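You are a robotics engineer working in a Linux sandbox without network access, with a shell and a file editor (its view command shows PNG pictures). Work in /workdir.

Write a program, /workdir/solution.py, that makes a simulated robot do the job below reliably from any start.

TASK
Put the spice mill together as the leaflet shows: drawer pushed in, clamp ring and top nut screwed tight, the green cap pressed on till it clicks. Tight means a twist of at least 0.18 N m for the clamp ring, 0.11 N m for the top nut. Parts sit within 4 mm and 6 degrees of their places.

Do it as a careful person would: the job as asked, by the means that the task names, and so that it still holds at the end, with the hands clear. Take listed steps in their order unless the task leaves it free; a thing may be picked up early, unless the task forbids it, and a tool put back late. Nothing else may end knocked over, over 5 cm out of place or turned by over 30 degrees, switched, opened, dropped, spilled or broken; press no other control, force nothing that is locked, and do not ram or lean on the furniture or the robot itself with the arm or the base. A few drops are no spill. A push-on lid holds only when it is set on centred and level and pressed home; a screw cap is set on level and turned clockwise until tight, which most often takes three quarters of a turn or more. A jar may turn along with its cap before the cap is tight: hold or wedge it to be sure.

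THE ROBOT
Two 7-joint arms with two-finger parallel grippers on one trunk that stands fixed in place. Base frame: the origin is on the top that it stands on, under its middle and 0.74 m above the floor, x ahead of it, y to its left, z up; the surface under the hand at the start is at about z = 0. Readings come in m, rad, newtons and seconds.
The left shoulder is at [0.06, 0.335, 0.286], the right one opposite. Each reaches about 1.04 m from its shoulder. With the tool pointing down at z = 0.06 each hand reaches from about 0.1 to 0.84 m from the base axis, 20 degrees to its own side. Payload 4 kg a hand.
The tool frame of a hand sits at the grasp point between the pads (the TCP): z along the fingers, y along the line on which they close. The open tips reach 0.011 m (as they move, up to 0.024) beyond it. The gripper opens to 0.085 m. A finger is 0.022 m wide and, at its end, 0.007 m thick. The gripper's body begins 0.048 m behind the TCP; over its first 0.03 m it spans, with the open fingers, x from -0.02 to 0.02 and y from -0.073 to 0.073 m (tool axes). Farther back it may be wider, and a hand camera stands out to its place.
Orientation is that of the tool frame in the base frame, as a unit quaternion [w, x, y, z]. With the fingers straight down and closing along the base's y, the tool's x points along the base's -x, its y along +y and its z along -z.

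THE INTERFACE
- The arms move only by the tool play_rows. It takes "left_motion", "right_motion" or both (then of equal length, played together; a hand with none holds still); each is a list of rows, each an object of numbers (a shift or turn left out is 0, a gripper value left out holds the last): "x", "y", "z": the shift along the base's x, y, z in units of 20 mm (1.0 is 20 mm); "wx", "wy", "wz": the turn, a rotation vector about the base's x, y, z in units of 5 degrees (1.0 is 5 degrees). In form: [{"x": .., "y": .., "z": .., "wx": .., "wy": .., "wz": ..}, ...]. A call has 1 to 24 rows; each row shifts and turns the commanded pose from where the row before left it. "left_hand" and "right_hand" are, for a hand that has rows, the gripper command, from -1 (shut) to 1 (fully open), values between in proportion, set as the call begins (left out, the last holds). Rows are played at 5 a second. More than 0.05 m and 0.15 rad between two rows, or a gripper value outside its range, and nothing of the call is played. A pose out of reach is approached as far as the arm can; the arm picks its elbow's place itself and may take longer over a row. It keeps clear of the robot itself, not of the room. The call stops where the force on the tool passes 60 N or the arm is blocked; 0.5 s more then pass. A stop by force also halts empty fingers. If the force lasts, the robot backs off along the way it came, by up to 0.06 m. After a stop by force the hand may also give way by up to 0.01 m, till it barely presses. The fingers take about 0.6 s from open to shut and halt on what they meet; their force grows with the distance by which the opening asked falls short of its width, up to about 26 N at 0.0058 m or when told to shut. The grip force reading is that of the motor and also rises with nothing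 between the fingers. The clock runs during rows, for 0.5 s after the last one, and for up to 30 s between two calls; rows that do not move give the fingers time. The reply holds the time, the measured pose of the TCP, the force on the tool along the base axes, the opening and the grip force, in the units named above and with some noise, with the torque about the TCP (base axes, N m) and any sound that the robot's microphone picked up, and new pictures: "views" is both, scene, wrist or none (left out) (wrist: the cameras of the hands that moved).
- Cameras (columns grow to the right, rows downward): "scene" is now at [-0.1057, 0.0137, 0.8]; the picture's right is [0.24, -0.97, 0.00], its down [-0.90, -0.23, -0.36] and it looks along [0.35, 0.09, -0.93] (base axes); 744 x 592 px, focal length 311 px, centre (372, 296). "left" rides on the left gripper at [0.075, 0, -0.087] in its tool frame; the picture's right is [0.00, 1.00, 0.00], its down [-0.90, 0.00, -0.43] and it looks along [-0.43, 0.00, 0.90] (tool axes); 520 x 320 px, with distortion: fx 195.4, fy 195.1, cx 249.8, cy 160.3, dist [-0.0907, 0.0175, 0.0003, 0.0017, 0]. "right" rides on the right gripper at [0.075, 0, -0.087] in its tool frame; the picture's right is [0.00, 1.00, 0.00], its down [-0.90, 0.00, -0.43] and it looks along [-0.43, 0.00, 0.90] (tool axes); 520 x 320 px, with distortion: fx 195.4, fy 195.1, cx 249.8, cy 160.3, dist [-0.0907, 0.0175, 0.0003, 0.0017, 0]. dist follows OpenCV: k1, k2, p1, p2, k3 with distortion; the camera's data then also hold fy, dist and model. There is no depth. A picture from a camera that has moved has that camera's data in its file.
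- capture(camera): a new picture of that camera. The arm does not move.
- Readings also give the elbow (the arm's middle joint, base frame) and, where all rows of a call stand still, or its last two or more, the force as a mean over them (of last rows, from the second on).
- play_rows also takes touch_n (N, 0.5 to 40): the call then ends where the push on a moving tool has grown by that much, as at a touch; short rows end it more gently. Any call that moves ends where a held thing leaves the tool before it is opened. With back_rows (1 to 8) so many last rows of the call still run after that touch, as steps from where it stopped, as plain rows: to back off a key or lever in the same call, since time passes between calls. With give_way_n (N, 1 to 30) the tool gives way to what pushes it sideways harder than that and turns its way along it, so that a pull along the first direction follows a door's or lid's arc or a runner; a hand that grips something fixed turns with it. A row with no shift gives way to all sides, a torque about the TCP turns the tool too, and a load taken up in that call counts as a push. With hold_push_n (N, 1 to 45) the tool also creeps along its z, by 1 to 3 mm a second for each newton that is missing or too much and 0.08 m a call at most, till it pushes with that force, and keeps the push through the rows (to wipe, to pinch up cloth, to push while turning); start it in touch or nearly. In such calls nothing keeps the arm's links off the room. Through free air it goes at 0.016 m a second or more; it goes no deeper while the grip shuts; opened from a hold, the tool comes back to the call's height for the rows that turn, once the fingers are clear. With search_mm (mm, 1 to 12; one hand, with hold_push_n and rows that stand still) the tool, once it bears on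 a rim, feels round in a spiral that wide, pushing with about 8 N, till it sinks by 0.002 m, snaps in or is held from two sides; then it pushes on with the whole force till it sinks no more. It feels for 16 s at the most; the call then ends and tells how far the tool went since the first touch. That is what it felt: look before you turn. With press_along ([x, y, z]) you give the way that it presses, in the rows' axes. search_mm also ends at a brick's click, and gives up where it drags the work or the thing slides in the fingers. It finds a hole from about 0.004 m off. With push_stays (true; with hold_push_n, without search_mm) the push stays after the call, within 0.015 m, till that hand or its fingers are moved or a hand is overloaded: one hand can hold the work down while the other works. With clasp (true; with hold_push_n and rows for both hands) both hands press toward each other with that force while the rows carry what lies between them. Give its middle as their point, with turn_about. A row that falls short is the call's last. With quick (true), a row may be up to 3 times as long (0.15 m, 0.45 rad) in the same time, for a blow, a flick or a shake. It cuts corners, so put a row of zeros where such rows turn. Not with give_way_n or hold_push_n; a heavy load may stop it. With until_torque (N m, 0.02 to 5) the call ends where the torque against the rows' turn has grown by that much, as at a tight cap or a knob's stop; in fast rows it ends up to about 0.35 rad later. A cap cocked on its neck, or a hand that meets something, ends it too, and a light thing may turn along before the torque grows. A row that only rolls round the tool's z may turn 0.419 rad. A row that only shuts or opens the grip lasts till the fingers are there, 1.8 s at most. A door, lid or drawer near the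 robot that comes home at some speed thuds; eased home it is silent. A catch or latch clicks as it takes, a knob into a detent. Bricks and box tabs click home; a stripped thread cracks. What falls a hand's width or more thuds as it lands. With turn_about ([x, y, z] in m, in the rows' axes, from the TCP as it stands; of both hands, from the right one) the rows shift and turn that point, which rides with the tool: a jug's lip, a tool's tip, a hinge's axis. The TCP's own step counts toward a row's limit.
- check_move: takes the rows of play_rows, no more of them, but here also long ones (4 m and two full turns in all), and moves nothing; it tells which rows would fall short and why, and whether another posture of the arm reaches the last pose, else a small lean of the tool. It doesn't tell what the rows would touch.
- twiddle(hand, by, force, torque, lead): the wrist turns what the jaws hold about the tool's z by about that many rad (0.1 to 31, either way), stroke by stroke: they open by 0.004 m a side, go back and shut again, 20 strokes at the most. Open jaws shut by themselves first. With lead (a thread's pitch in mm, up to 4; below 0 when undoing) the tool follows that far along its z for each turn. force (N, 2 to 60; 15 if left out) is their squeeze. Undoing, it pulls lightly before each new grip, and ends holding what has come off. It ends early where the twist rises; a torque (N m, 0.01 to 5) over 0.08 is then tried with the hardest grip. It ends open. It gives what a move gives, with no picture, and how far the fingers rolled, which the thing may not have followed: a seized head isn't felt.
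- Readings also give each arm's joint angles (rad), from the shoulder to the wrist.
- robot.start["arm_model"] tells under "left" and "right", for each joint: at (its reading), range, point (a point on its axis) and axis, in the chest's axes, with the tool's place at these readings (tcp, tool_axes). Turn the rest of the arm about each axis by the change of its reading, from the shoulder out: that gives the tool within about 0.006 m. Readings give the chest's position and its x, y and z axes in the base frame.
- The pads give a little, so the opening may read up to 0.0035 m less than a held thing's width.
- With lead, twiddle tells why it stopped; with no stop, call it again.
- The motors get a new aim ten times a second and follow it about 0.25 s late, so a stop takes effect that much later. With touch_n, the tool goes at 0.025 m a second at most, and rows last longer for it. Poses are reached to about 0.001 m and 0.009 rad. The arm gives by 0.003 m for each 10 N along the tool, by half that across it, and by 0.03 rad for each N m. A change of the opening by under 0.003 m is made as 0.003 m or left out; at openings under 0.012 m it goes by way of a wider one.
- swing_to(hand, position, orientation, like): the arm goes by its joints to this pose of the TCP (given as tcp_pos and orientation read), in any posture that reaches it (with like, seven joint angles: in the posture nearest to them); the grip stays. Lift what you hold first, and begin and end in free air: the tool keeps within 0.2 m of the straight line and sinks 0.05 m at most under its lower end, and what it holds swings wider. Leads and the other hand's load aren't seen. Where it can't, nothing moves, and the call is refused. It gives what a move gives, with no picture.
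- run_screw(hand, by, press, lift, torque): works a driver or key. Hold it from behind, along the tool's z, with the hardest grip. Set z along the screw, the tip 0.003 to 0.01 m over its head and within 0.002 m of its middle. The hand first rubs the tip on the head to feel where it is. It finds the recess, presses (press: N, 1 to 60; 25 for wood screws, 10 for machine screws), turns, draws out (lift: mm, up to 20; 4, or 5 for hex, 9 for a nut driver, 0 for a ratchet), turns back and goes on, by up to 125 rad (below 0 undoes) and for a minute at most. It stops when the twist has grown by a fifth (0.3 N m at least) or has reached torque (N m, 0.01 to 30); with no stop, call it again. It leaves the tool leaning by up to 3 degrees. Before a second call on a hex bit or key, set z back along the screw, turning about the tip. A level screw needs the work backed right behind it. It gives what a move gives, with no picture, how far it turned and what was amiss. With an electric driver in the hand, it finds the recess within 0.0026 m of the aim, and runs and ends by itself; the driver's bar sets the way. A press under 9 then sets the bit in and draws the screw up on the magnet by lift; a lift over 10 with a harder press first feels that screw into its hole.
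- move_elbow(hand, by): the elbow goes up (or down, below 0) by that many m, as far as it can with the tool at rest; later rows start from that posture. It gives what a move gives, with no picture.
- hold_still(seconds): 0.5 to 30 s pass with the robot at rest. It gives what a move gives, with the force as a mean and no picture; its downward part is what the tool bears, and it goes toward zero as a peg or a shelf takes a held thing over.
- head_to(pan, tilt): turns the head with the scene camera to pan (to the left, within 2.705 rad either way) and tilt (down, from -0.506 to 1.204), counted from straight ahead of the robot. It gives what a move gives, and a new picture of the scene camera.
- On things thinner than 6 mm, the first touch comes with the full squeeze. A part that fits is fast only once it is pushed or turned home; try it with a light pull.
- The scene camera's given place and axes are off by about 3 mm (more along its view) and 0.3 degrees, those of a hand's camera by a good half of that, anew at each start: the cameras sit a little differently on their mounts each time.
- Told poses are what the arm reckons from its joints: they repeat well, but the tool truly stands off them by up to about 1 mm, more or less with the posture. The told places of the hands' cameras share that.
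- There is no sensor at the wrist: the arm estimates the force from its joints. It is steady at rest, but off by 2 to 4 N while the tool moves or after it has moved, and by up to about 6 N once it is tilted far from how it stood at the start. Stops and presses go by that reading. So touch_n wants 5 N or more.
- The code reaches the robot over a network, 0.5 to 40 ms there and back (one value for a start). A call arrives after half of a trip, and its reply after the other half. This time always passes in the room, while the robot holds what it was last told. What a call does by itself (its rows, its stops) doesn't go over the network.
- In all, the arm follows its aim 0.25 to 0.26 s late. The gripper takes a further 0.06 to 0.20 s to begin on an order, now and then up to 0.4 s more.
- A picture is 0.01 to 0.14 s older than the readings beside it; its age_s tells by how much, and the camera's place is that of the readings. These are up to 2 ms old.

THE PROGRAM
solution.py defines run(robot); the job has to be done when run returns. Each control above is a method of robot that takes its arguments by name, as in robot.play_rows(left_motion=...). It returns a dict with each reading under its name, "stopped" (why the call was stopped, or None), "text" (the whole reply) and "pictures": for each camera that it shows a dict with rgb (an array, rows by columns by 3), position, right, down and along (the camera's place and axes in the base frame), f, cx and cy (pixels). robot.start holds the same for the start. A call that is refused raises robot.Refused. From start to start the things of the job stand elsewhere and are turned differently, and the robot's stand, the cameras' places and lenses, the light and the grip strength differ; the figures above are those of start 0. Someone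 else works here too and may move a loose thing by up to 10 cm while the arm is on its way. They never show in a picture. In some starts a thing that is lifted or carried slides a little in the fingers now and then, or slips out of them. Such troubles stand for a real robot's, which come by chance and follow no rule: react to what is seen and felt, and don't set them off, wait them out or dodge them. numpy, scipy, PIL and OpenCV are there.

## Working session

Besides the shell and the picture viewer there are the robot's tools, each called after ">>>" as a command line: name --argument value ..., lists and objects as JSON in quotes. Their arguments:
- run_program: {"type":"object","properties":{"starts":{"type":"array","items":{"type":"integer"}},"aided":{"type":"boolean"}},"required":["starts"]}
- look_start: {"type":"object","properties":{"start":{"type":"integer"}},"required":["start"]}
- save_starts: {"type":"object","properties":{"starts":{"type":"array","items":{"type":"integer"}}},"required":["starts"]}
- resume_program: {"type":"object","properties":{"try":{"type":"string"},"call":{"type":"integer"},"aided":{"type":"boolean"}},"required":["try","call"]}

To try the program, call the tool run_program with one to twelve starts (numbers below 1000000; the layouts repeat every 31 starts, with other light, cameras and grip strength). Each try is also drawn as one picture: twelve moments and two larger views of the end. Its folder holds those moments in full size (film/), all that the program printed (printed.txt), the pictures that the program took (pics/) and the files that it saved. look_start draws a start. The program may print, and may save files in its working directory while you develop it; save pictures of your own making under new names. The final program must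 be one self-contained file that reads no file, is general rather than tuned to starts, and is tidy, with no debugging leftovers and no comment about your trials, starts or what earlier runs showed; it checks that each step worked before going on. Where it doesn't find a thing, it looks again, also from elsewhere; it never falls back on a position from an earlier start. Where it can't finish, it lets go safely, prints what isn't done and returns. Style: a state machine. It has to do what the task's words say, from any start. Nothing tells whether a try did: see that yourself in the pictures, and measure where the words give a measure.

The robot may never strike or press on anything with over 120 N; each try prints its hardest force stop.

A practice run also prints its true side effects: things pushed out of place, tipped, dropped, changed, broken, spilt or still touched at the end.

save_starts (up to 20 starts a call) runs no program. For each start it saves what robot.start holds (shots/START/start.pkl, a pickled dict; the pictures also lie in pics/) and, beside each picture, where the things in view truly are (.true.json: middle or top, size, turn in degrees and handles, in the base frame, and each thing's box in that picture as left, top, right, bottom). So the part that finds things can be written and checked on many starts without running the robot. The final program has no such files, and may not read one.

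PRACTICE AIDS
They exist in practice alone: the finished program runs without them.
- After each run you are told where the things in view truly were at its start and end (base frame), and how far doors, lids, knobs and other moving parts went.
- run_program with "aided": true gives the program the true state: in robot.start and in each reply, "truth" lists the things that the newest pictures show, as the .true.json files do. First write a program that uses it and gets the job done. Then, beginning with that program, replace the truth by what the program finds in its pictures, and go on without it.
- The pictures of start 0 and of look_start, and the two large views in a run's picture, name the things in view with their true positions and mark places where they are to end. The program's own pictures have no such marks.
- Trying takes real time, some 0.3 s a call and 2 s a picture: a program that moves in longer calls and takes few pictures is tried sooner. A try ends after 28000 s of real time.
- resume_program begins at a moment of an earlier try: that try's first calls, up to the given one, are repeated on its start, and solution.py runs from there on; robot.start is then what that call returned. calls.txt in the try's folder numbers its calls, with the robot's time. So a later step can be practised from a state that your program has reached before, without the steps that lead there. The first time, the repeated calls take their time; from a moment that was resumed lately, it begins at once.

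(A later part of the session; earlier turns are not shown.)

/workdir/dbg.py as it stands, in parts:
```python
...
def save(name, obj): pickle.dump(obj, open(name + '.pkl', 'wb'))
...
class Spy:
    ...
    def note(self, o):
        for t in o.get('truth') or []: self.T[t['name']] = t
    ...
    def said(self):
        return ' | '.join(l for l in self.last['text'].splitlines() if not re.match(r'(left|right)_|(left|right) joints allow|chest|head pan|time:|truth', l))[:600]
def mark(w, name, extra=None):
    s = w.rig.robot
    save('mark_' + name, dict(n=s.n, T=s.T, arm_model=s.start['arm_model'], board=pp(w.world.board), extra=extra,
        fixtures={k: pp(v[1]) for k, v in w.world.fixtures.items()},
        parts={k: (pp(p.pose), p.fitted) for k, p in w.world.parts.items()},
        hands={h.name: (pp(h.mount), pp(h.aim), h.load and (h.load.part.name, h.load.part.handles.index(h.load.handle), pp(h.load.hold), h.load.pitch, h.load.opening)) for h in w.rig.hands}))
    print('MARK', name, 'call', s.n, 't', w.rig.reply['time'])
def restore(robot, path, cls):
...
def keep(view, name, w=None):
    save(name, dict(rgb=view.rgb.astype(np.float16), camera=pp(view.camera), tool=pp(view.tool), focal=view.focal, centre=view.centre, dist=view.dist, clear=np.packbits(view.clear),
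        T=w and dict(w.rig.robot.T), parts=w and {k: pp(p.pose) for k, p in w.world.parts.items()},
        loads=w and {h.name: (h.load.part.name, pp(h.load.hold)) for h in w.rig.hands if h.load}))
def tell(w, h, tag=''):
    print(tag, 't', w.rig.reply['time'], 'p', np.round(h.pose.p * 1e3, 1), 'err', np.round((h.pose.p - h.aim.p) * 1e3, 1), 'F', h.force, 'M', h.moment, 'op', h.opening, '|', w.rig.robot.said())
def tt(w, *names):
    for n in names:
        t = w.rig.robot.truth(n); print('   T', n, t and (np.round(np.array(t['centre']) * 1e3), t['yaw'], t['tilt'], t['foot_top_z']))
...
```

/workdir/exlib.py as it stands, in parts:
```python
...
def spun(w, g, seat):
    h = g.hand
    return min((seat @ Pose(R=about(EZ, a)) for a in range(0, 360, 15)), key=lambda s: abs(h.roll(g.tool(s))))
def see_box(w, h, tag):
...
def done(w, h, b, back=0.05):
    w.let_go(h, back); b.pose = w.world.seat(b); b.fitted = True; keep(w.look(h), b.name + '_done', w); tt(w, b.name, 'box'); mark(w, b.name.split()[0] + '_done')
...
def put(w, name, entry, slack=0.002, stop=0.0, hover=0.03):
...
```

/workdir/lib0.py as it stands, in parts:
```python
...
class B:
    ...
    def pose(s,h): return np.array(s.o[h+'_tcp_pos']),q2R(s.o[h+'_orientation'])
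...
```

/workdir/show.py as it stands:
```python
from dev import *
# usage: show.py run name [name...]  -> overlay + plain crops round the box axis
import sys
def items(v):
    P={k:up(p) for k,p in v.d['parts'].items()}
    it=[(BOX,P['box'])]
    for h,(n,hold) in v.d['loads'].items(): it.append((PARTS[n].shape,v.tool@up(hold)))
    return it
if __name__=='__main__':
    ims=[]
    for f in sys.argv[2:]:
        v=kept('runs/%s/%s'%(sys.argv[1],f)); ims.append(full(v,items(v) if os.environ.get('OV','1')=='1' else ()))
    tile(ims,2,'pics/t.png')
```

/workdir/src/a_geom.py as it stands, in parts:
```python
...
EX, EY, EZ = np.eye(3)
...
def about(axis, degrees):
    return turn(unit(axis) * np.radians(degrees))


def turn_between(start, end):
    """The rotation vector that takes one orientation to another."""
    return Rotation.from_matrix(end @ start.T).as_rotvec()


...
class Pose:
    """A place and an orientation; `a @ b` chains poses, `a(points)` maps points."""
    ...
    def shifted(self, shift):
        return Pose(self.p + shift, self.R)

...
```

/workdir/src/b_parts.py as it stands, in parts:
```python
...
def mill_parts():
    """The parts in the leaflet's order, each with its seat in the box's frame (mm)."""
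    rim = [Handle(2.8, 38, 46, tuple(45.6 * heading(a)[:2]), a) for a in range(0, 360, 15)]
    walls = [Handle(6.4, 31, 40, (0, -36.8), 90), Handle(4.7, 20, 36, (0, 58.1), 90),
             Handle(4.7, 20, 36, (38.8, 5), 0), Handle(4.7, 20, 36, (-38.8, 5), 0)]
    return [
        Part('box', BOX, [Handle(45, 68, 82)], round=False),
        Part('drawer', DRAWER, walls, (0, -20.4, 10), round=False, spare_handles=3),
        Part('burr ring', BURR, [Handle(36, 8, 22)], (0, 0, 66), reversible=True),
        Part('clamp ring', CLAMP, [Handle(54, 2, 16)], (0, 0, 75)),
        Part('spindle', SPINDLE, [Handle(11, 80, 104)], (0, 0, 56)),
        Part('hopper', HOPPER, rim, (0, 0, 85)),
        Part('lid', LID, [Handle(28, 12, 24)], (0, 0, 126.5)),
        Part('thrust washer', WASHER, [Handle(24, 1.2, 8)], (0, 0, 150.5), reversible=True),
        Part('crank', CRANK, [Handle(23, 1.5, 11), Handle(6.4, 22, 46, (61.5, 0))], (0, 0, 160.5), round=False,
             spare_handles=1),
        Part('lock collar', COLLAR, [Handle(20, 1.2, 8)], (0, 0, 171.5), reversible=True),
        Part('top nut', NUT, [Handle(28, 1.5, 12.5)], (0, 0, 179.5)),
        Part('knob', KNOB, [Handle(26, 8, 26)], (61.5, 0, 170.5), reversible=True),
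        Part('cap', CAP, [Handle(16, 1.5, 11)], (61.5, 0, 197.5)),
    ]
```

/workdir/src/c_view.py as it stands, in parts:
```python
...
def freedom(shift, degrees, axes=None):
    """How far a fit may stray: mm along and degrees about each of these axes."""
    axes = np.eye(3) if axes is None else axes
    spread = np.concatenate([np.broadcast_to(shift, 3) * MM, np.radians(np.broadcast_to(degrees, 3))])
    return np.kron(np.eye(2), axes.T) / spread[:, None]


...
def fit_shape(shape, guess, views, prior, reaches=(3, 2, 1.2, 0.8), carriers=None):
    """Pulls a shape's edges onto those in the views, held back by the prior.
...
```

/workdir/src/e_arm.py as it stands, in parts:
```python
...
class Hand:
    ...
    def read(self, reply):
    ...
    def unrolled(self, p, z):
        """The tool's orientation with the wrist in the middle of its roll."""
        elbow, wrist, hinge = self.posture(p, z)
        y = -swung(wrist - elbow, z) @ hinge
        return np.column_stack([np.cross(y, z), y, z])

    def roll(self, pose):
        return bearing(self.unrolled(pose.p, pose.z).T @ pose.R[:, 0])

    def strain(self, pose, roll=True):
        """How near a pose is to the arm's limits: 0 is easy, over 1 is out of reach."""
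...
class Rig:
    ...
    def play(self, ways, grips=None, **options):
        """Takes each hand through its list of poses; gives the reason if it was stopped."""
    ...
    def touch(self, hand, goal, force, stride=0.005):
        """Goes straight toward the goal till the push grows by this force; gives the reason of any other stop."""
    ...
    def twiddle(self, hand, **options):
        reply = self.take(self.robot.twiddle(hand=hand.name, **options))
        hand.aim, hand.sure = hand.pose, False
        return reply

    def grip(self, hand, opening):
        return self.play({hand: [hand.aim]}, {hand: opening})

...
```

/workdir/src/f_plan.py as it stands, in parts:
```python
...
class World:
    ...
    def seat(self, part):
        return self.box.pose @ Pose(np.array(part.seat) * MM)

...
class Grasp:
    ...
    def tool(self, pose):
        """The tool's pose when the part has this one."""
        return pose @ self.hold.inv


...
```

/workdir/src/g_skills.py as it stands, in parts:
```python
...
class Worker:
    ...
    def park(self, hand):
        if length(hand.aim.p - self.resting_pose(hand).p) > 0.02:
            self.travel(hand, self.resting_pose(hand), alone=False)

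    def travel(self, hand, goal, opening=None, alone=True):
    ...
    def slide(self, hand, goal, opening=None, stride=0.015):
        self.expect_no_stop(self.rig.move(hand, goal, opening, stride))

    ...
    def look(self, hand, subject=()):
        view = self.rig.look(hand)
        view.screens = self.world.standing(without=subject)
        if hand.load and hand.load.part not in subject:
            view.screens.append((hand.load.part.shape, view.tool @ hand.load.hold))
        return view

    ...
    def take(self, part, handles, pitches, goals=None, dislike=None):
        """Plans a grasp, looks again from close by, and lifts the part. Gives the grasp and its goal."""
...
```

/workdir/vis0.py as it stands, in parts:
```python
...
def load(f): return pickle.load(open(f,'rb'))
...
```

>>> resume_program --try "010_start10" --call 56 --aided true

```text
start 10: the program ran to its end; ended at 307 s after 87 calls; force stops 0; side effects: none; picture: runs/018_start10/film.png
truly, at the start (base frame, m): spice mill box middle [0.311, 0.1, 0.053], turned 92.0 degrees; mill drawer middle [0.375, 0.387, 0.032], turned 22.0 degrees; burr ring middle [0.22, 0.309, 0.023], turned 34.0 degrees; mill spindle middle [0.39, 0.22, 0.078], turned -90.0 degrees; mill hopper middle [0.459, -0.171, 0.035], turned -78.0 degrees; hopper lid middle [0.365, -0.298, 0.024], turned -90.0 degrees; thrust washer middle [0.446, 0.282, 0.016], turned 127.0 degrees; mill crank middle [0.256, -0.201, 0.035], turned 175.0 degrees; lock collar middle [0.34, 0.29, 0.016], turned -90.0 degrees; crank knob middle [0.15, -0.108, 0.013], turned 73.0 degrees; clamp ring middle [0.165, 0.183, 0.008], turned 162.0 degrees; top nut middle [0.288, -0.148, 0.021], turned -17.0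 degrees; knob cap middle [0.245, -0.313, 0.019], turned -169.0 degrees; spice mill leaflet middle [0.58, 0.26, 0.133], turned -90.0 degrees; white work board middle [0.34, 0.07, 0.012], turned -90.0 degrees
truly, at the end (base frame, m): spice mill box middle [0.312, 0.009, 0.053], turned -90.0 degrees; mill drawer middle [0.29, 0.009, 0.042], turned -89.0 degrees; burr ring middle [0.312, 0.008, 0.089], turned -41.0 degrees; mill spindle middle [0.312, 0.008, 0.132], turned -142.0 degrees; mill hopper middle [0.459, -0.171, 0.035], turned -78.0 degrees; hopper lid middle [0.365, -0.298, 0.024], turned -90.0 degrees; thrust washer middle [0.446, 0.282, 0.016], turned 127.0 degrees; mill crank middle [0.256, -0.201, 0.035], turned 175.0 degrees; lock collar middle [0.34, 0.29, 0.016], turned -90.0 degrees; crank knob middle [0.15, -0.108, 0.013], turned 73.0 degrees; clamp ring middle [0.312, 0.009, 0.098], turned -77.0 degrees; top nut middle [0.288, -0.148, 0.021], turned -17.0 degrees; knob cap middle [0.245, -0.313, 0.019], turned -169.0 degrees; white work board middle [0.34, 0.07, 0.012], turned -90.0 degrees; yellow t-shirt middle [0.31, -0.497, 0.032], its own corners (two of the hem, then the upper outer ends) [[0.315, -0.576, 0.001], [0.306, -0.504, 0.001], [0.409, -0.448, 0.001], [0.234, -0.552, 0.001]], the middle of its top edge [0.333, -0.413, 0.005], 20% lying open; spice mill leaflet middle [0.58, 0.26, 0.133], turned -90.0 degrees
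  0.48] -0.7 [-1.7  4.   2.6]
   peck 17 [ 0.8 -1. ] [-0.29 -0.1 ] -0.7 [-1.  -2.8  4.7]
   peck 18 [ 0.8 -1. ] [-0.12 -0.2 ] -0.8 [-0.5 -3.6  2.7]
   peck 19 [ 0.8 -1. ] [ 1.17 -0.96] -0.8 [-0.7 -1.5  4.1]
   peck 20 [1.  0.8] [ 0.9  -0.45] -0.9 [-4.  -1.6  3.2]
   peck 21 [0.8 1. ] [0.72 0.23] -1.1 [-3.8 -0.6  4.2]
   peck 22 [-0.8 -1. ] [-0.48 -0.22] -1.3 [ 1.1 -0.6  2.5]
   peck 23 [-0.8 -1. ] [-0.49 -0.45] -1.3 [ 1.4 -1.2  2.5]
   peck 24 [0.8 1. ] [0.19 0.32] -1.2 [-2.8  0.1  4. ]
   peck 25 [1. 1.] [0.63 0.87] -1.0 [-3.   1.3  2.8]
   peck 26 [ 0.  -1.2] [0.39 0.08] -1.3 [ 0.9 -1.4  3.3]
   peck 27 [ 0.  -1.2] [ 0.24 -0.18] -1.3 [ 1.4 -2.5  2.8]
   peck 28 [ 0.  -1.2] [ 0.11 -2.19] -1.3 [-0.2 -0.3  1.5]
   peck 29 [ 0.  -1.2] [ 0.37 -0.95] -1.4 [ 3.4 -0.9  4.9]
   peck 30 [-0.8 -1.2] [-1.12 -1.7 ] -1.5 [ 0.6 -1.2  3.2]
   peck 31 [-1.6  0.6] [-1.39  0.2 ] -1.6 [-0.9 -0.9  2.7]
clamp ring in [-0.31 -0.32 -4.89] F [-0.5 -0.6  1.8]
   T clamp ring (array([312.,  10., 102.]), -109.0, 0, [0.094, 0.11])
   T box (array([312.,  11.,  53.]), -90.0, 0, [0.012, 0.094])
MARK clamp_on call 119 t 218.9
tw t 241.0 p [311.7   9.1 113.7] err [0. 0. 0.] F [-0.2 -0.4 -1.4] M [ 0.25 -0.08  0.12] op 0.0665 | fingers rolled: 6.004 | strokes: 3
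   T clamp ring (array([312.,   9., 100.]), -94.0, 0, [0.092, 0.108])
   T box (array([312.,   9.,  53.]), -90.0, 0, [0.012, 0.094])
tw t 273.2 p [311.7   8.5 112.5] err [0. 0. 0.] F [0.2 0.  0.5] M [0.14 0.04 0.29] op 0.0665 | fingers rolled: 6.004 | strokes: 3
   T clamp ring (array([312.,   9.,  98.]), -77.0, 0, [0.09, 0.106])
   T box (array([312.,   9.,  53.]), -90.0, 0, [0.012, 0.094])
   T clamp ring (array([312.,   9.,  98.]), -77.0, 0, [0.09, 0.106])
   T box (array([312.,   9.,  53.]), -90.0, 0, [0.012, 0.094])
MARK clamp_done call 126 t 276.7
spindle left seen [-1.01 -1.17 -0.  ] 0.61 open 0.025 pitch 0
taken t 291.3 p [388.9 218.5 151.3] err [-0.1 -0.3 -0.3] F [-0.4 -0.5  1.6] M [-0.08 -0.07 -0.23] op 0.0108 | 
MARK spindle_over call 134 t 293.6
spindle_over box [-1.37 -1.69 -0.06] 1.0 0.66 186
spindle_over hold [ 0.19  0.   38.8 ] tight [0.07 0.07 0.  ] 0.41
spindle in [ 0.09 -0.79 -0.05] F [ 1.2 -3.4 -1.6]
   T spindle (array([312.,   8., 133.]), -143.0, 0, [0.067, 0.198])
   T box (array([312.,   9.,  53.]), -90.0, 0, [0.012, 0.094])
   T spindle (array([312.,   8., 132.]), -142.0, 0, [0.066, 0.197])
   T box (array([312.,   9.,  53.]), -90.0, 0, [0.012, 0.094])
MARK spindle_done call 143 t 306.5
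402.67469811439514
```

```bash
cd /workdir && head -70 runs/018_start10/printed.txt | cut -c1-200
```

```text
burr ring right seen [ 0.93 -0.11 -0.01] 0.44 open 0.05 pitch 0
taken t 139.8 p [220.8 308.4  78.7] err [-0.1 -0.5  0.5] F [ 0.4 -1.2 -2.1] M [ 0.31 -0.01 -0.02] op 0.036 | 
MARK burr_over call 66 t 142.6
burr ring_over box [3.31 0.67 0.12] -0.38 0.68 279
burr ring_over hold [ 0.81  0.   20.3 ] tight [0.65 0.03 0.02] 0.58
burr ring in [-0.04  0.15 -8.73] F [-1.4 -2.9  1. ]
   T burr ring (array([312.,   9.,  98.]), -30.0, 0, [0.087, 0.109])
   T box (array([312.,   9.,  53.]), -90.0, 0, [0.012, 0.094])
   T burr ring (array([312.,   9.,  89.]), -30.0, 0, [0.078, 0.1])
   T box (array([312.,   9.,  53.]), -90.0, 0, [0.012, 0.094])
MARK burr_done call 74 t 151.0
clamp ring right seen [-0.82  1.3  -0.01] 0.61 open 0.068 pitch 0
taken t 160.8 p [163.4 184.1  58.2] err [-0.8 -0.2  0.8] F [-0.2 -1.6 -1.8] M [ 0.37 -0.09  0.03] op 0.054 | 
MARK clamp_over call 81 t 163.8
clamp ring_over box [-0.15  0.07  0.04] 0.06 0.64 259
clamp ring_over hold [ 0.45  0.   15.  ] tight [-0.76  0.01 -0.01] 0.49
   peck 0 [-0.12 -0.2 ] [-0.12 -0.2 ] 0.0 [-1.4 -1.4  5.2]
   peck 1 [0.6 0.2] [ 1.36 -0.26] 0.0 [-1.1 -1.5  4.6]
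   peck 2 [0.4 0.4] [1.2  0.07] 0.1 [-1.6  0.8  5.6]
   peck 3 [0.2 0.4] [0.37 0.44] -0.3 [-2.1  0.7  5.8]
   peck 4 [-0.8  0.2] [-0.23  0.21] -0.3 [-1.6  1.2  4. ]
   peck 5 [-1.  0.] [-1.56 -0.28] -0.3 [-0.5 -0.2  6.2]
   peck 6 [ 0.4 -0.6] [-0.1   0.02] -0.4 [-1.5 -3.1  5.3]
   peck 7 [ 0.4 -0.6] [ 0.14 -0.35] -0.4 [-0.6 -2.4  4.9]
   peck 8 [-1.   0.4] [-0.5   0.14] -0.4 [-2.1  1.3  4.5]
   peck 9 [-0.6 -0.8] [-0.17 -0.29] -0.3 [ 0.2 -1.5  3.2]
   peck 10 [-1.   0.6] [-1.01 -0.14] -0.4 [-1.2 -1.3  5.2]
   peck 11 [ 0.6 -0.8] [-0.13 -0.43] -0.4 [ 0.  -4.5  6.1]
   peck 12 [-0.8  0.8] [-0.25  0.57] -0.4 [-2.6 -1.9  4.7]
   peck 13 [ 0.8 -0.8] [ 0.28 -0.32] -0.6 [-0.9 -3.2  4.3]
   peck 14 [-1.2  0.8] [-0.23  0.21] -0.7 [-2.6  2.1  4.9]
   peck 15 [-1.2  0.8] [-0.4   0.31] -0.7 [-1.   2.5  2.7]
   peck 16 [-1.2  0.8] [-0.88  0.48] -0.7 [-1.7  4.   2.6]
   peck 17 [ 0.8 -1. ] [-0.29 -0.1 ] -0.7 [-1.  -2.8  4.7]
   peck 18 [ 0.8 -1. ] [-0.12 -0.2 ] -0.8 [-0.5 -3.6  2.7]
   peck 19 [ 0.8 -1. ] [ 1.17 -0.96] -0.8 [-0.7 -1.5  4.1]
   peck 20 [1.  0.8] [ 0.9  -0.45] -0.9 [-4.  -1.6  3.2]
   peck 21 [0.8 1. ] [0.72 0.23] -1.1 [-3.8 -0.6  4.2]
   peck 22 [-0.8 -1. ] [-0.48 -0.22] -1.3 [ 1.1 -0.6  2.5]
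   peck 23 [-0.8 -1. ] [-0.49 -0.45] -1.3 [ 1.4 -1.2  2.5]
   peck 24 [0.8 1. ] [0.19 0.32] -1.2 [-2.8  0.1  4. ]
   peck 25 [1. 1.] [0.63 0.87] -1.0 [-3.   1.3  2.8]
   peck 26 [ 0.  -1.2] [0.39 0.08] -1.3 [ 0.9 -1.4  3.3]
   peck 27 [ 0.  -1.2] [ 0.24 -0.18] -1.3 [ 1.4 -2.5  2.8]
   peck 28 [ 0.  -1.2] [ 0.11 -2.19] -1.3 [-0.2 -0.3  1.5]
   peck 29 [ 0.  -1.2] [ 0.37 -0.95] -1.4 [ 3.4 -0.9  4.9]
   peck 30 [-0.8 -1.2] [-1.12 -1.7 ] -1.5 [ 0.6 -1.2  3.2]
   peck 31 [-1.6  0.6] [-1.39  0.2 ] -1.6 [-0.9 -0.9  2.7]
clamp ring in [-0.31 -0.32 -4.89] F [-0.5 -0.6  1.8]
   T clamp ring (array([312.,  10., 102.]), -109.0, 0, [0.094, 0.11])
   T box (array([312.,  11.,  53.]), -90.0, 0, [0.012, 0.094])
MARK clamp_on call 119 t 218.9
tw t 241.0 p [311.7   9.1 113.7] err [0. 0. 0.] F [-0.2 -0.4 -1.4] M [ 0.25 -0.08  0.12] op 0.0665 | fingers rolled: 6.004 | strokes: 3
   T clamp ring (array([312.,   9., 100.]), -94.0, 0, [0.092, 0.108])
   T box (array([312.,   9.,  53.]), -90.0, 0, [0.012, 0.094])
tw t 273.2 p [311.7   8.5 112.5] err [0. 0. 0.] F [0.2 0.  0.5] M [0.14 0.04 0.29] op 0.0665 | fingers rolled: 6.004 | strokes: 3
   T clamp ring (array([312.,   9.,  98.]), -77.0, 0, [0.09, 0.106])
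   T box (array([312.,   9.,  53.]), -90.0, 0, [0.012, 0.094])
   T clamp ring (array([312.,   9.,  98.]), -77.0, 0, [0.09, 0.106])
   T box (array([312.,   9.,  53.]), -90.0, 0, [0.012, 0.094])
MARK clamp_done call 126 t 276.7
spindle left seen [-1.01 -1.17 -0.  ] 0.61 open 0.025 pitch 0
taken t 291.3 p [388.9 218.5 151.3] err [-0.1 -0.3 -0.3] F [-0.4 -0.5  1.6] M [-0.08 -0.07 -0.23] op 0.0108 | 
MARK spindle_over call 134 t 293.6
spindle_over box [-1.37 -1.69 -0.06] 1.0 0.66 186
spindle_over hold [ 0.19  0.   38.8 ] tight [0.07 0.07 0.  ] 0.41
spindle in [ 0.09 -0.79 -0.05] F [ 1.2 -3.4 -1.6]
   T spindle (array([312.,   8., 133.]), -143.0, 0, [0.067, 0.198])
   T box (array([312.,   9.,  53.]), -90.0, 0, [0.012, 0.094])
   T spindle (array([312.,   8., 132.]), -142.0, 0, [0.066, 0.197])
```

```bash
cd /workdir && sed -i "s/(0, 0, 56))/(0, 0, 54))/" src/b_parts.py && cat >> exlib.py <<'E'
def rolled(h, p, roll): return Pose(p, h.unrolled(p, -EZ) @ about(EZ, roll))
def roll_way(h, p, start, end, sink=0.0, step=23.0):
    n = int(np.ceil(abs(end - start) / step)); return [Pose(p - EZ * sink * k / n, h.unrolled(p, -EZ) @ about(EZ, start + (end - start) * k / n)) for k in range(1, n + 1)]
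def strokes(w, h, g, pitch, torque, n, step=23.0, span=130):
    name = g.part.name; p = np.array([*w.world.box.pose.p[:2], h.pose.p[2]])
    for k in range(n):
        w.rig.grip(h, g.width + 0.008); p[2] = h.pose.p[2]
        w.slide(h, Pose(p, h.aim.R)); w.rig.play({h: roll_way(h, p, h.roll(h.aim), -span)}); w.rig.grip(h, 0); m0 = h.moment; f0 = h.force
        s = w.rig.play({h: roll_way(h, p, -span, span, pitch * 2 * span / 360, step)}, until_torque=torque)
        print('stroke', k, 't', w.rig.reply['time'], 'roll', round(h.roll(h.pose)), 'z', round(h.pose.p[2] * 1e3, 1), 'M', m0[2], h.moment[2], 'F', f0, h.force, w.rig.robot.said()[:150]); w.look(h); tt(w, name, 'box')
        if s: return s
E
cat > ex.py <<'E'
def run(robot):
    t0 = time.time(); w, _ = restore(robot, '/workdir/runs/018_start10/mark_burr_done.pkl', Dev); L, R = w.rig.hands; W = w.world
    b, g, h, T = put(w, 'clamp ring', 0.009, slack=0.003, stop=0.007); mark(w, 'clamp_on')
    strokes(w, h, g, 0.002, 0.15, 7); mark(w, 'clamp_down')
    for k in range(2):
        w.rig.twiddle(h, by=3.0, force=20, torque=0.28, lead=2); tell(w, h, 'tw'); keep(w.look(h), 'clamp_tw%d' % k, w); tt(w, 'clamp ring', 'box')
    done(w, h, b)
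    b, g, h, T = put(w, 'spindle', 0.036); done(w, h, b, 0.06)
    b, g, h, T = put(w, 'hopper', 0.105, slack=0.004); done(w, h, b, 0.06)
    print(time.time() - t0)
E
./mk
```

```text
(no output)
```

>>> resume_program --try "018_start10" --call 74 --aided true

```text
start 10: the program crashed; ended at 278 s after 59 calls; force stops 0; side effects: mill hopper is still touched; picture: runs/019_start10/film.png
truly, at the start (base frame, m): spice mill box middle [0.311, 0.1, 0.053], turned 92.0 degrees; mill drawer middle [0.375, 0.387, 0.032], turned 22.0 degrees; burr ring middle [0.22, 0.309, 0.023], turned 34.0 degrees; mill spindle middle [0.39, 0.22, 0.078], turned -90.0 degrees; mill hopper middle [0.459, -0.171, 0.035], turned -78.0 degrees; hopper lid middle [0.365, -0.298, 0.024], turned -90.0 degrees; thrust washer middle [0.446, 0.282, 0.016], turned 127.0 degrees; mill crank middle [0.256, -0.201, 0.035], turned 175.0 degrees; lock collar middle [0.34, 0.29, 0.016], turned -90.0 degrees; crank knob middle [0.15, -0.108, 0.013], turned 73.0 degrees; clamp ring middle [0.165, 0.183, 0.008], turned 162.0 degrees; top nut middle [0.288, -0.148, 0.021], turned -17.0 degrees; knob cap middle [0.245, -0.313, 0.019], turned -169.0 degrees; spice mill leaflet middle [0.58, 0.26, 0.133], turned -90.0 degrees; white work board middle [0.34, 0.07, 0.012], turned -90.0 degrees
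truly, at the end (base frame, m): spice mill box middle [0.312, 0.01, 0.053], turned -91.0 degrees; mill drawer middle [0.291, 0.011, 0.042], turned -91.0 degrees; burr ring middle [0.312, 0.01, 0.089], turned -27.0 degrees; mill spindle middle [0.312, 0.01, 0.132], turned -135.0 degrees; mill hopper middle [0.318, 0.006, 0.171], turned 28.0 degrees; hopper lid middle [0.365, -0.298, 0.024], turned -90.0 degrees; thrust washer middle [0.446, 0.282, 0.016], turned 127.0 degrees; mill crank middle [0.256, -0.201, 0.035], turned 175.0 degrees; lock collar middle [0.34, 0.29, 0.016], turned -90.0 degrees; crank knob middle [0.15, -0.108, 0.013], turned 73.0 degrees; clamp ring middle [0.312, 0.01, 0.1], turned 154.0 degrees; top nut middle [0.288, -0.148, 0.021], turned -17.0 degrees; knob cap middle [0.245, -0.313, 0.019], turned -169.0 degrees; white work board middle [0.34, 0.07, 0.012], turned -90.0 degrees; checked towel middle [0.325, 0.62, 0.024], its own corners [[0.222, 0.707, 0.005], [0.299, 0.627, 0.001], [0.443, 0.628, 0.001], [0.359, 0.512, 0.002]], 16% lying open; spice mill leaflet middle [0.58, 0.26, 0.133], turned -90.0 degrees
]), -91.0, 0, [0.012, 0.094])
   T clamp ring (array([312.,  10., 100.]), 154.0, 0, [0.092, 0.108])
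   T box (array([312.,  10.,  53.]), -91.0, 0, [0.012, 0.094])
MARK clamp_done call 99 t 207.8
spindle left seen [-1.4  -1.31 -0.01] 0.61 open 0.025 pitch 0
taken t 224.2 p [388.2 219.8 151.9] err [-0.4  1.1  0.3] F [0.6 1.3 0.2] M [-0.21 -0.01 -0.21] op 0.0108 | 
MARK spindle_over call 108 t 226.4
spindle_over box [-0.56 -0.07 -0.04] 0.23 0.67 186
spindle_over hold [ 0.1  0.  38.8] tight [0.05 0.13 0.  ] 0.44
spindle in [-0.7  -0.33  0.24] F [ 1.8 -2.3  1.8]
   T spindle (array([312.,  10., 132.]), -135.0, 0, [0.066, 0.197])
   T box (array([312.,  10.,  53.]), -91.0, 0, [0.012, 0.094])
   T spindle (array([312.,  10., 132.]), -135.0, 0, [0.066, 0.197])
   T box (array([312.,  10.,  53.]), -91.0, 0, [0.012, 0.094])
MARK spindle_done call 117 t 239.5
hopper right seen [-0.22  0.41 -0.03] 0.58 open 0.0168 pitch 0
taken t 256.5 p [ 418.5 -190.5  109.8] err [0.4 0.8 0.4] F [-1.4 -0.9 -3.4] M [ 0.21 -0.17 -0.02] op 0.004 | 
MARK hopper_over call 125 t 261.2
hopper_over box [-0.03  1.69 -0.03] 0.2 0.73 197
hopper_over hold [ -0.11 -45.59  39.31] tight [-0.43  0.07  0.01] 0.32
Traceback (most recent call last):
  File "solution.py", line 1334, in run
    b, g, h, T = put(w, 'hopper', 0.105, slack=0.004); done(w, h, b, 0.06)
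                 ~~~^^^^^^^^^^^^^^^^^^^^^^^^^^^^^^^^^
  File "solution.py", line 1311, in put
    try: w.feel_in(h, T.shifted(stop * EZ), slack)
         ~~~~~~~~~^^^^^^^^^^^^^^^^^^^^^^^^^^^^^^^^
  File "solution.py", line 1034, in feel_in
    self.peck(hand, seat)
    ~~~~~~~~~^^^^^^^^^^^^
  File "solution.py", line 1047, in peck
    self.expect_no_stop(self.rig.play({hand: way}))
                        ~~~~~~~~~~~~~^^^^^^^^^^^^^
  File "solution.py", line 657, in play
    stopped = self.take(self.robot.play_rows(**call))['stopped']
                        ~~~~~~~~~~~~~~~~~~~~^^^^^^^^
  File "solution.py", line 1170, in f
    o = getattr(self.r, k)(**a); self.note(o); self.last = o
Refused: row 1 steps farther than a row can; nothing moved
```

```bash
cd /workdir && head -42 runs/019_start10/printed.txt | cut -c1-260
```

```text
clamp ring right seen [-1.14  0.79 -0.01] 0.61 open 0.068 pitch 0
taken t 160.7 p [164.  184.   57.7] err [0.1 0.2 0.3] F [ 0.  -1.3 -1.8] M [ 0.34 -0.03  0.07] op 0.054 | 
MARK clamp_over call 81 t 163.6
clamp ring_over box [-0.31 -0.22  0.01] -0.12 0.68 253
clamp ring_over hold [-0.38  0.   14.  ] tight [-0.58  0.02 -0.  ] 0.49
clamp ring in [ 0.34 -0.45 -6.62] F [-1.6 -1.   0.4]
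   T clamp ring (array([312.,  10., 102.]), -122.0, 0, [0.094, 0.11])
   T box (array([312.,  10.,  53.]), -90.0, 0, [0.012, 0.094])
MARK clamp_on call 86 t 168.3
stroke 0 t 176.8 roll -28 z 115.9 M 0.1 0.14 F [1.7 0.5 0.4] [ 0.1 -0.6 -0.2] stopped in row 5 (right hand): the torque grew by the amount asked; the commanded pose is now the measured one
   T clamp ring (array([312.,  10., 101.]), 138.0, 0, [0.093, 0.109])
   T box (array([312.,  10.,  53.]), -90.0, 0, [0.012, 0.094])
MARK clamp_down call 92 t 177.5
tw t 186.4 p [312.1  10.5 115. ] err [0. 0. 0.] F [-1.3 -0.9 -0.6] M [ 0.24 -0.2   0.02] op 0.0665 | fingers rolled: 3.002 | strokes: 2
   T clamp ring (array([312.,  10., 101.]), -34.0, 0, [0.093, 0.109])
   T box (array([312.,  10.,  53.]), -90.0, 0, [0.012, 0.094])
tw t 204.2 p [312.1  10.6 114.7] err [0. 0. 0.] F [ 0.1 -1.7  0.9] M [ 0.36 -0.02  0.16] op 0.0672 | fingers rolled: 3.002 | strokes: 2
   T clamp ring (array([312.,  10., 100.]), 154.0, 0, [0.092, 0.108])
   T box (array([312.,  10.,  53.]), -91.0, 0, [0.012, 0.094])
   T clamp ring (array([312.,  10., 100.]), 154.0, 0, [0.092, 0.108])
   T box (array([312.,  10.,  53.]), -91.0, 0, [0.012, 0.094])
MARK clamp_done call 99 t 207.8
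spindle left seen [-1.4  -1.31 -0.01] 0.61 open 0.025 pitch 0
taken t 224.2 p [388.2 219.8 151.9] err [-0.4  1.1  0.3] F [0.6 1.3 0.2] M [-0.21 -0.01 -0.21] op 0.0108 | 
MARK spindle_over call 108 t 226.4
spindle_over box [-0.56 -0.07 -0.04] 0.23 0.67 186
spindle_over hold [ 0.1  0.  38.8] tight [0.05 0.13 0.  ] 0.44
spindle in [-0.7  -0.33  0.24] F [ 1.8 -2.3  1.8]
   T spindle (array([312.,  10., 132.]), -135.0, 0, [0.066, 0.197])
   T box (array([312.,  10.,  53.]), -91.0, 0, [0.012, 0.094])
   T spindle (array([312.,  10., 132.]), -135.0, 0, [0.066, 0.197])
   T box (array([312.,  10.,  53.]), -91.0, 0, [0.012, 0.094])
MARK spindle_done call 117 t 239.5
hopper right seen [-0.22  0.41 -0.03] 0.58 open 0.0168 pitch 0
taken t 256.5 p [ 418.5 -190.5  109.8] err [0.4 0.8 0.4] F [-1.4 -0.9 -3.4] M [ 0.21 -0.17 -0.02] op 0.004 | 
MARK hopper_over call 125 t 261.2
hopper_over box [-0.03  1.69 -0.03] 0.2 0.73 197
hopper_over hold [ -0.11 -45.59  39.31] tight [-0.43  0.07  0.01] 0.32
Traceback (most recent call last):
```

```bash
cd /workdir && tail -8 runs/019_start10/calls.txt; ls runs/019_start10/film; python3 show.py 019_start10 hopper_over spindle_done; python3 - <<'E'
from PIL import Image; import glob
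a=Image.open('/workdir/pics/t.png'); f=sorted(glob.glob('/workdir/runs/019_start10/film/*'))[-1]; b=Image.open(f); print(b.size)
W=Image.new('RGB',(a.width,a.height+b.height)); W.paste(a,(0,0)); W.paste(b,(0,a.height)); W.save('/workdir/pics/t.png')
E
```

```text
125 261.2 s play_rows
126 262.1 s play_rows
127 262.9 s play_rows
128 263.7 s play_rows
129 269.0 s play_rows
130 275.1 s play_rows
131 277.4 s play_rows
132 278.2 s play_rows
00_114s.png
01_120s.png
02_135s.png
03_143s.png
04_160s.png
05_168s.png
06_187s.png
07_204s.png
08_234s.png
09_249s.png
10_277s.png
11_278s.png
(640, 400)
```

View /workdir/pics/t.png

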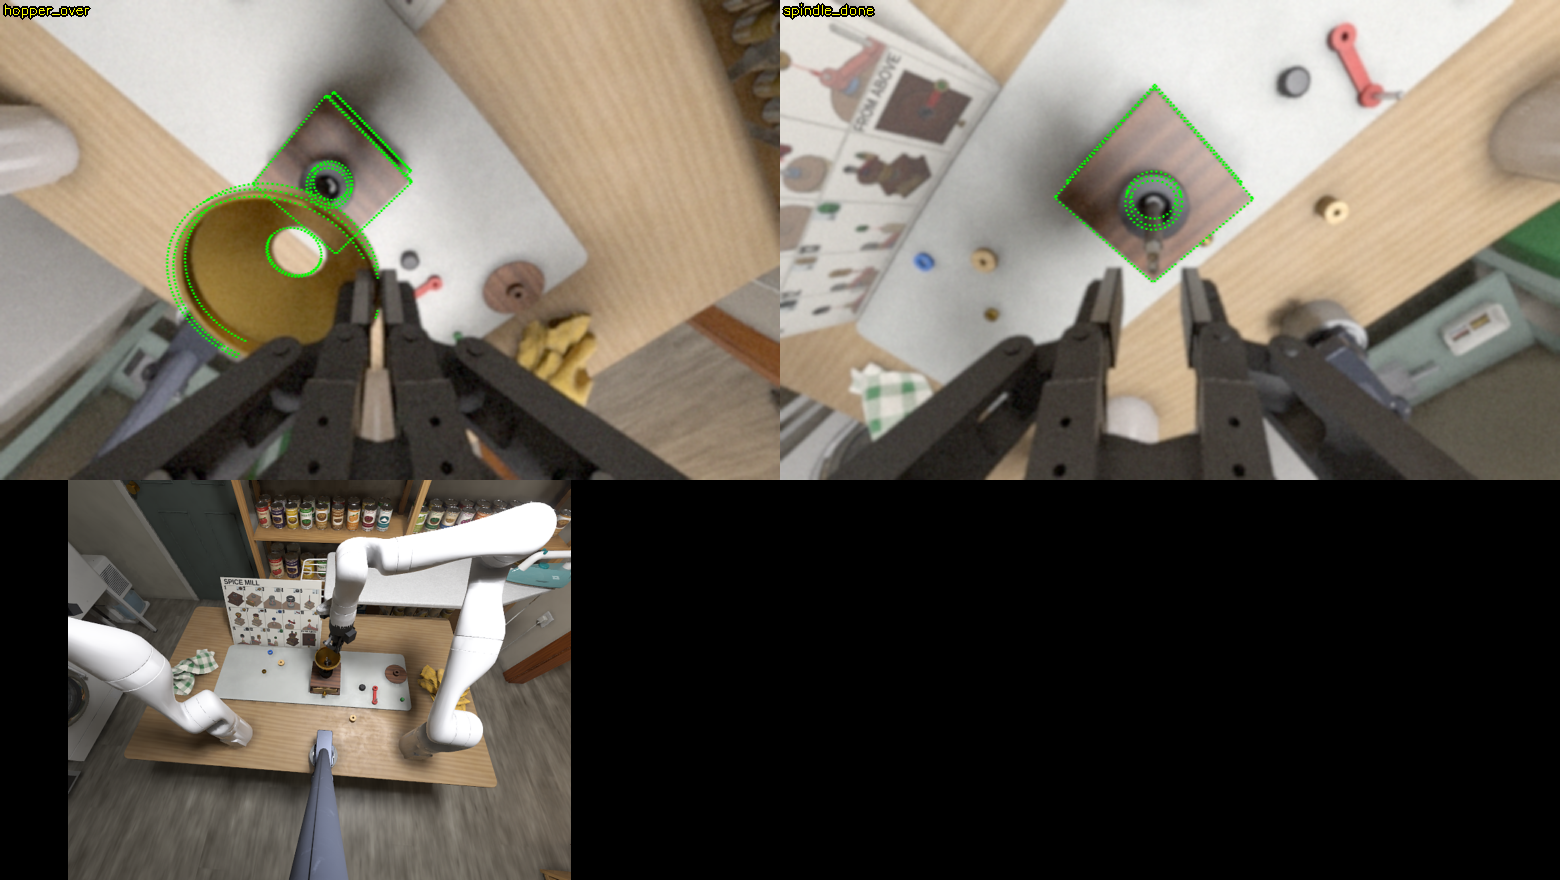

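```bash
cd /workdir && cat > ex.py <<'E'
def run(robot):
    t0 = time.time(); w, _ = restore(robot, '/workdir/runs/019_start10/mark_hopper_over.pkl', Dev); L, R = w.rig.hands; W = w.world
    h = R; g = h.load; b = g.part
    v = see_box(w, h, 'o'); v.screens = []; tt(w, 'hopper', 'spindle', 'clamp ring')
    f = fit_shape(b.shape, g.hold, [v], freedom(3, 6), (4, 3, 2, 1.2, 0.8), [v.tool]); m = b.shape.middle
    print((f.pose(m) - g.hold(m)) * 1e3, np.degrees(turn_between(g.hold.R, f.pose.R)), f.support)
    T = g.tool(spun(w, g, W.seat(b))); print(T.p, h.roll(T), h.strain(T), h.joints)
    w.slide(h, T.shifted(0.108 * EZ))
    for z in (0.072, 0.036, 0.02):
        s = w.rig.touch(h, T.shifted(z * EZ), 5, 0.0015); tell(w, h, z); print(h.joints, w.rig.reply['stopped'], h.pose.z)
    keep(w.look(h), 'low', w); tt(w, 'hopper')
E
./mk
```

```text
(no output)
```

>>> resume_program --try "019_start10" --call 125 --aided true

```text
start 10: the program ran to its end; ended at 279 s after 7 calls; force stops 0; side effects: mill hopper is still touched; picture: runs/020_start10/film.png
truly, at the start (base frame, m): spice mill box middle [0.311, 0.1, 0.053], turned 92.0 degrees; mill drawer middle [0.375, 0.387, 0.032], turned 22.0 degrees; burr ring middle [0.22, 0.309, 0.023], turned 34.0 degrees; mill spindle middle [0.39, 0.22, 0.078], turned -90.0 degrees; mill hopper middle [0.459, -0.171, 0.035], turned -78.0 degrees; hopper lid middle [0.365, -0.298, 0.024], turned -90.0 degrees; thrust washer middle [0.446, 0.282, 0.016], turned 127.0 degrees; mill crank middle [0.256, -0.201, 0.035], turned 175.0 degrees; lock collar middle [0.34, 0.29, 0.016], turned -90.0 degrees; crank knob middle [0.15, -0.108, 0.013], turned 73.0 degrees; clamp ring middle [0.165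, 0.183, 0.008], turned 162.0 degrees; top nut middle [0.288, -0.148, 0.021], turned -17.0 degrees; knob cap middle [0.245, -0.313, 0.019], turned -169.0 degrees; spice mill leaflet middle [0.58, 0.26, 0.133], turned -90.0 degrees; white work board middle [0.34, 0.07, 0.012], turned -90.0 degrees
truly, at the end (base frame, m): spice mill box middle [0.312, 0.01, 0.053], turned -91.0 degrees; mill drawer middle [0.291, 0.011, 0.042], turned -91.0 degrees; burr ring middle [0.312, 0.01, 0.089], turned -27.0 degrees; mill spindle middle [0.312, 0.01, 0.132], turned -143.0 degrees; mill hopper middle [0.317, 0.004, 0.169], turned 31.0 degrees; hopper lid middle [0.365, -0.298, 0.024], turned -90.0 degrees; thrust washer middle [0.446, 0.282, 0.016], turned 127.0 degrees; mill crank middle [0.256, -0.201, 0.035], turned 175.0 degrees; lock collar middle [0.34, 0.29, 0.016], turned -90.0 degrees; crank knob middle [0.15, -0.108, 0.013], turned 73.0 degrees; clamp ring middle [0.312, 0.01, 0.1], turned 154.0 degrees; top nut middle [0.288, -0.148, 0.021], turned -17.0 degrees; knob cap middle [0.245, -0.313, 0.019], turned -169.0 degrees; white work board middle [0.34, 0.07, 0.012], turned -90.0 degrees; checked towel middle [0.325, 0.62, 0.024], its own corners [[0.222, 0.707, 0.005], [0.299, 0.627, 0.001], [0.443, 0.628, 0.001], [0.359, 0.512, 0.002]], 16% lying open; spice mill leaflet middle [0.58, 0.26, 0.133], turned -90.0 degrees
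o box [ 0.41  1.16 -0.03] 0.08 0.74 196
   T hopper (array([315.,   6., 254.]), 31.0, 3, [0.227, 0.28])
   T spindle (array([312.,  10., 132.]), -143.0, 0, [0.066, 0.197])
   T clamp ring (array([312.,  10., 100.]), 154.0, 0, [0.092, 0.108])
[-1.15  2.01  3.19] [-3.04 -0.18  0.01] 0.7330376295458703
[ 0.34 -0.02  0.16] 3.2308091515398667 0.0 [ 3.06 -0.74  1.53  1.6   0.75  1.57 -0.77]
0.072 t 269.3 p [346.  -24.8 260.8] err [ 2.  -2.9 29.5] F [-0.9 -0.5  1.2] M [ 0.3  -0.29  0.16] op 0.0043 | 
[ 3.06 -0.74  1.6   1.68  0.76  1.46 -0.77] None [ 0.    0.01 -1.  ]
0.036 t 275.8 p [348.6 -25.5 227.2] err [ 4.6 -3.6 31.9] F [-0.5 -0.3 -0.6] M [ 0.09 -0.36  0.04] op 0.0043 | 
[ 3.06 -0.82  1.59  1.75  0.84  1.41 -0.84] None [ 0.01  0.02 -1.  ]
0.02 t 278.5 p [347.9 -26.8 211.4] err [ 3.9 -4.9 32.1] F [-0.2 -0.7 -0.6] M [ 0.27 -0.11  0.1 ] op 0.0043 | 
[ 3.06 -0.84  1.62  1.79  0.86  1.37 -0.86] None [ 0.01  0.02 -1.  ]
   T hopper (array([317.,   4., 169.]), 31.0, 3, [0.143, 0.196])
```

```bash
cd /workdir && python3 - <<'E'
import pickle
d=pickle.load(open('runs/019_start10/mark_hopper_over.pkl','rb'))
for h in ('left','right'): print(h,d['arm_model'][h]['range'])
s=open('dbg.py').read()
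s=s.replace("""            o = getattr(self.r, k)(**a); self.note(o); self.last = o
""","""            o = getattr(self.r, k)(**a); self.note(o); self.last = o
            with open('joints.txt', 'a') as out:
                for h in ('left', 'right'):
                    if h + '_motion' in a or a.get('hand') == h:
                        print(self.n, o['time'], k, h, len(a.get(h + '_motion', ())), np.round(np.array(o[h + '_tcp_pos']) * 1e3, 1), np.array(o[h + '_joint angles']), np.array(o[h + '_elbow']), np.array(o[h + '_contact_force']), o[h + '_opening'], self.said()[:120], file=out)
""")
open('dbg.py','w').write(s)
E
cat > ex.py <<'E'
def run(robot):
    t0 = time.time(); w, _ = restore(robot, '/workdir/runs/019_start10/mark_clamp_done.pkl', Dev); L, R = w.rig.hands; W = w.world
    print(R.joints, R.elbow, L.joints, L.elbow)
    w.park(R); w.travel(L, L.aim.shifted(0.01 * EZ))
    g = take(w, 'hopper'); h = g.hand; b = g.part
    w.travel(h, g.tool(spun(w, g, W.seat(b))).shifted(0.135 * EZ))
    print(open('joints.txt').read())
E
./mk
```

```text
left [[-3.05433, 3.05433], [-2.19911, 2.19911], [-3.05433, 3.05433], [0.03491, 2.53073], [-3.05433, 3.05433], [-2.04204, 2.04204], [-3.05433, 3.05433]]
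right [[-3.05433, 3.05433], [-2.19911, 2.19911], [-3.05433, 3.05433], [0.03491, 2.53073], [-3.05433, 3.05433], [-2.04204, 2.04204], [-3.05433, 3.05433]]
```

>>> resume_program --try "019_start10" --call 99 --aided true

```text
start 10: the program crashed; ended at 231 s after 11 calls; force stops 0; side effects: mill hopper is still touched; picture: runs/021_start10/film.png
truly, at the start (base frame, m): spice mill box middle [0.311, 0.1, 0.053], turned 92.0 degrees; mill drawer middle [0.375, 0.387, 0.032], turned 22.0 degrees; burr ring middle [0.22, 0.309, 0.023], turned 34.0 degrees; mill spindle middle [0.39, 0.22, 0.078], turned -90.0 degrees; mill hopper middle [0.459, -0.171, 0.035], turned -78.0 degrees; hopper lid middle [0.365, -0.298, 0.024], turned -90.0 degrees; thrust washer middle [0.446, 0.282, 0.016], turned 127.0 degrees; mill crank middle [0.256, -0.201, 0.035], turned 175.0 degrees; lock collar middle [0.34, 0.29, 0.016], turned -90.0 degrees; crank knob middle [0.15, -0.108, 0.013], turned 73.0 degrees; clamp ring middle [0.165, 0.183, 0.008], turned 162.0 degrees; top nut middle [0.288, -0.148, 0.021], turned -17.0 degrees; knob cap middle [0.245, -0.313, 0.019], turned -169.0 degrees; spice mill leaflet middle [0.58, 0.26, 0.133], turned -90.0 degrees; white work board middle [0.34, 0.07, 0.012], turned -90.0 degrees
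truly, at the end (base frame, m): spice mill box middle [0.312, 0.01, 0.053], turned -91.0 degrees; mill drawer middle [0.291, 0.011, 0.042], turned -91.0 degrees; burr ring middle [0.312, 0.01, 0.089], turned -27.0 degrees; mill spindle middle [0.39, 0.22, 0.078], turned -90.0 degrees; mill hopper middle [0.318, 0.003, 0.248], turned 28.0 degrees; hopper lid middle [0.365, -0.298, 0.024], turned -90.0 degrees; thrust washer middle [0.446, 0.282, 0.016], turned 127.0 degrees; mill crank middle [0.256, -0.201, 0.035], turned 175.0 degrees; lock collar middle [0.34, 0.29, 0.016], turned -90.0 degrees; crank knob middle [0.15, -0.108, 0.013], turned 73.0 degrees; clamp ring middle [0.312, 0.01, 0.1], turned 154.0 degrees; top nut middle [0.288, -0.148, 0.021], turned -17.0 degrees; knob cap middle [0.245, -0.313, 0.019], turned -169.0 degrees; white work board middle [0.34, 0.07, 0.012], turned -90.0 degrees; checked towel middle [0.325, 0.62, 0.024], its own corners [[0.222, 0.707, 0.005], [0.299, 0.627, 0.001], [0.443, 0.628, 0.001], [0.359, 0.512, 0.002]], 16% lying open; spice mill leaflet middle [0.58, 0.26, 0.133], turned -90.0 degrees
[ 1.55  0.55  0.91  1.83 -0.5   1.01 -2.92] [ 0.07 -0.11  0.64] [-0.81  0.13  0.49  1.66 -0.06  1.37  1.31] [0.09 0.37 0.7 ]
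hopper right seen [-0.18  0.36 -0.02] 0.59 open 0.0168 pitch 0
taken t 226.5 p [ 418.5 -190.7  110.3] err [0.3 0.6 0.9] F [-0.8 -1.8 -1.4] M [ 0.29 -0.07  0.13] op 0.004 | 
Traceback (most recent call last):
  File "solution.py", line 1335, in run
    w.travel(h, g.tool(spun(w, g, W.seat(b))).shifted(0.135 * EZ))
    ~~~~~~~~^^^^^^^^^^^^^^^^^^^^^^^^^^^^^^^^^^^^^^^^^^^^^^^^^^^^^^
  File "solution.py", line 1011, in travel
    raise Mishap('the %s hand fell short of its goal' % hand.name)
<run_path>.Mishap: the right hand fell short of its goal
```

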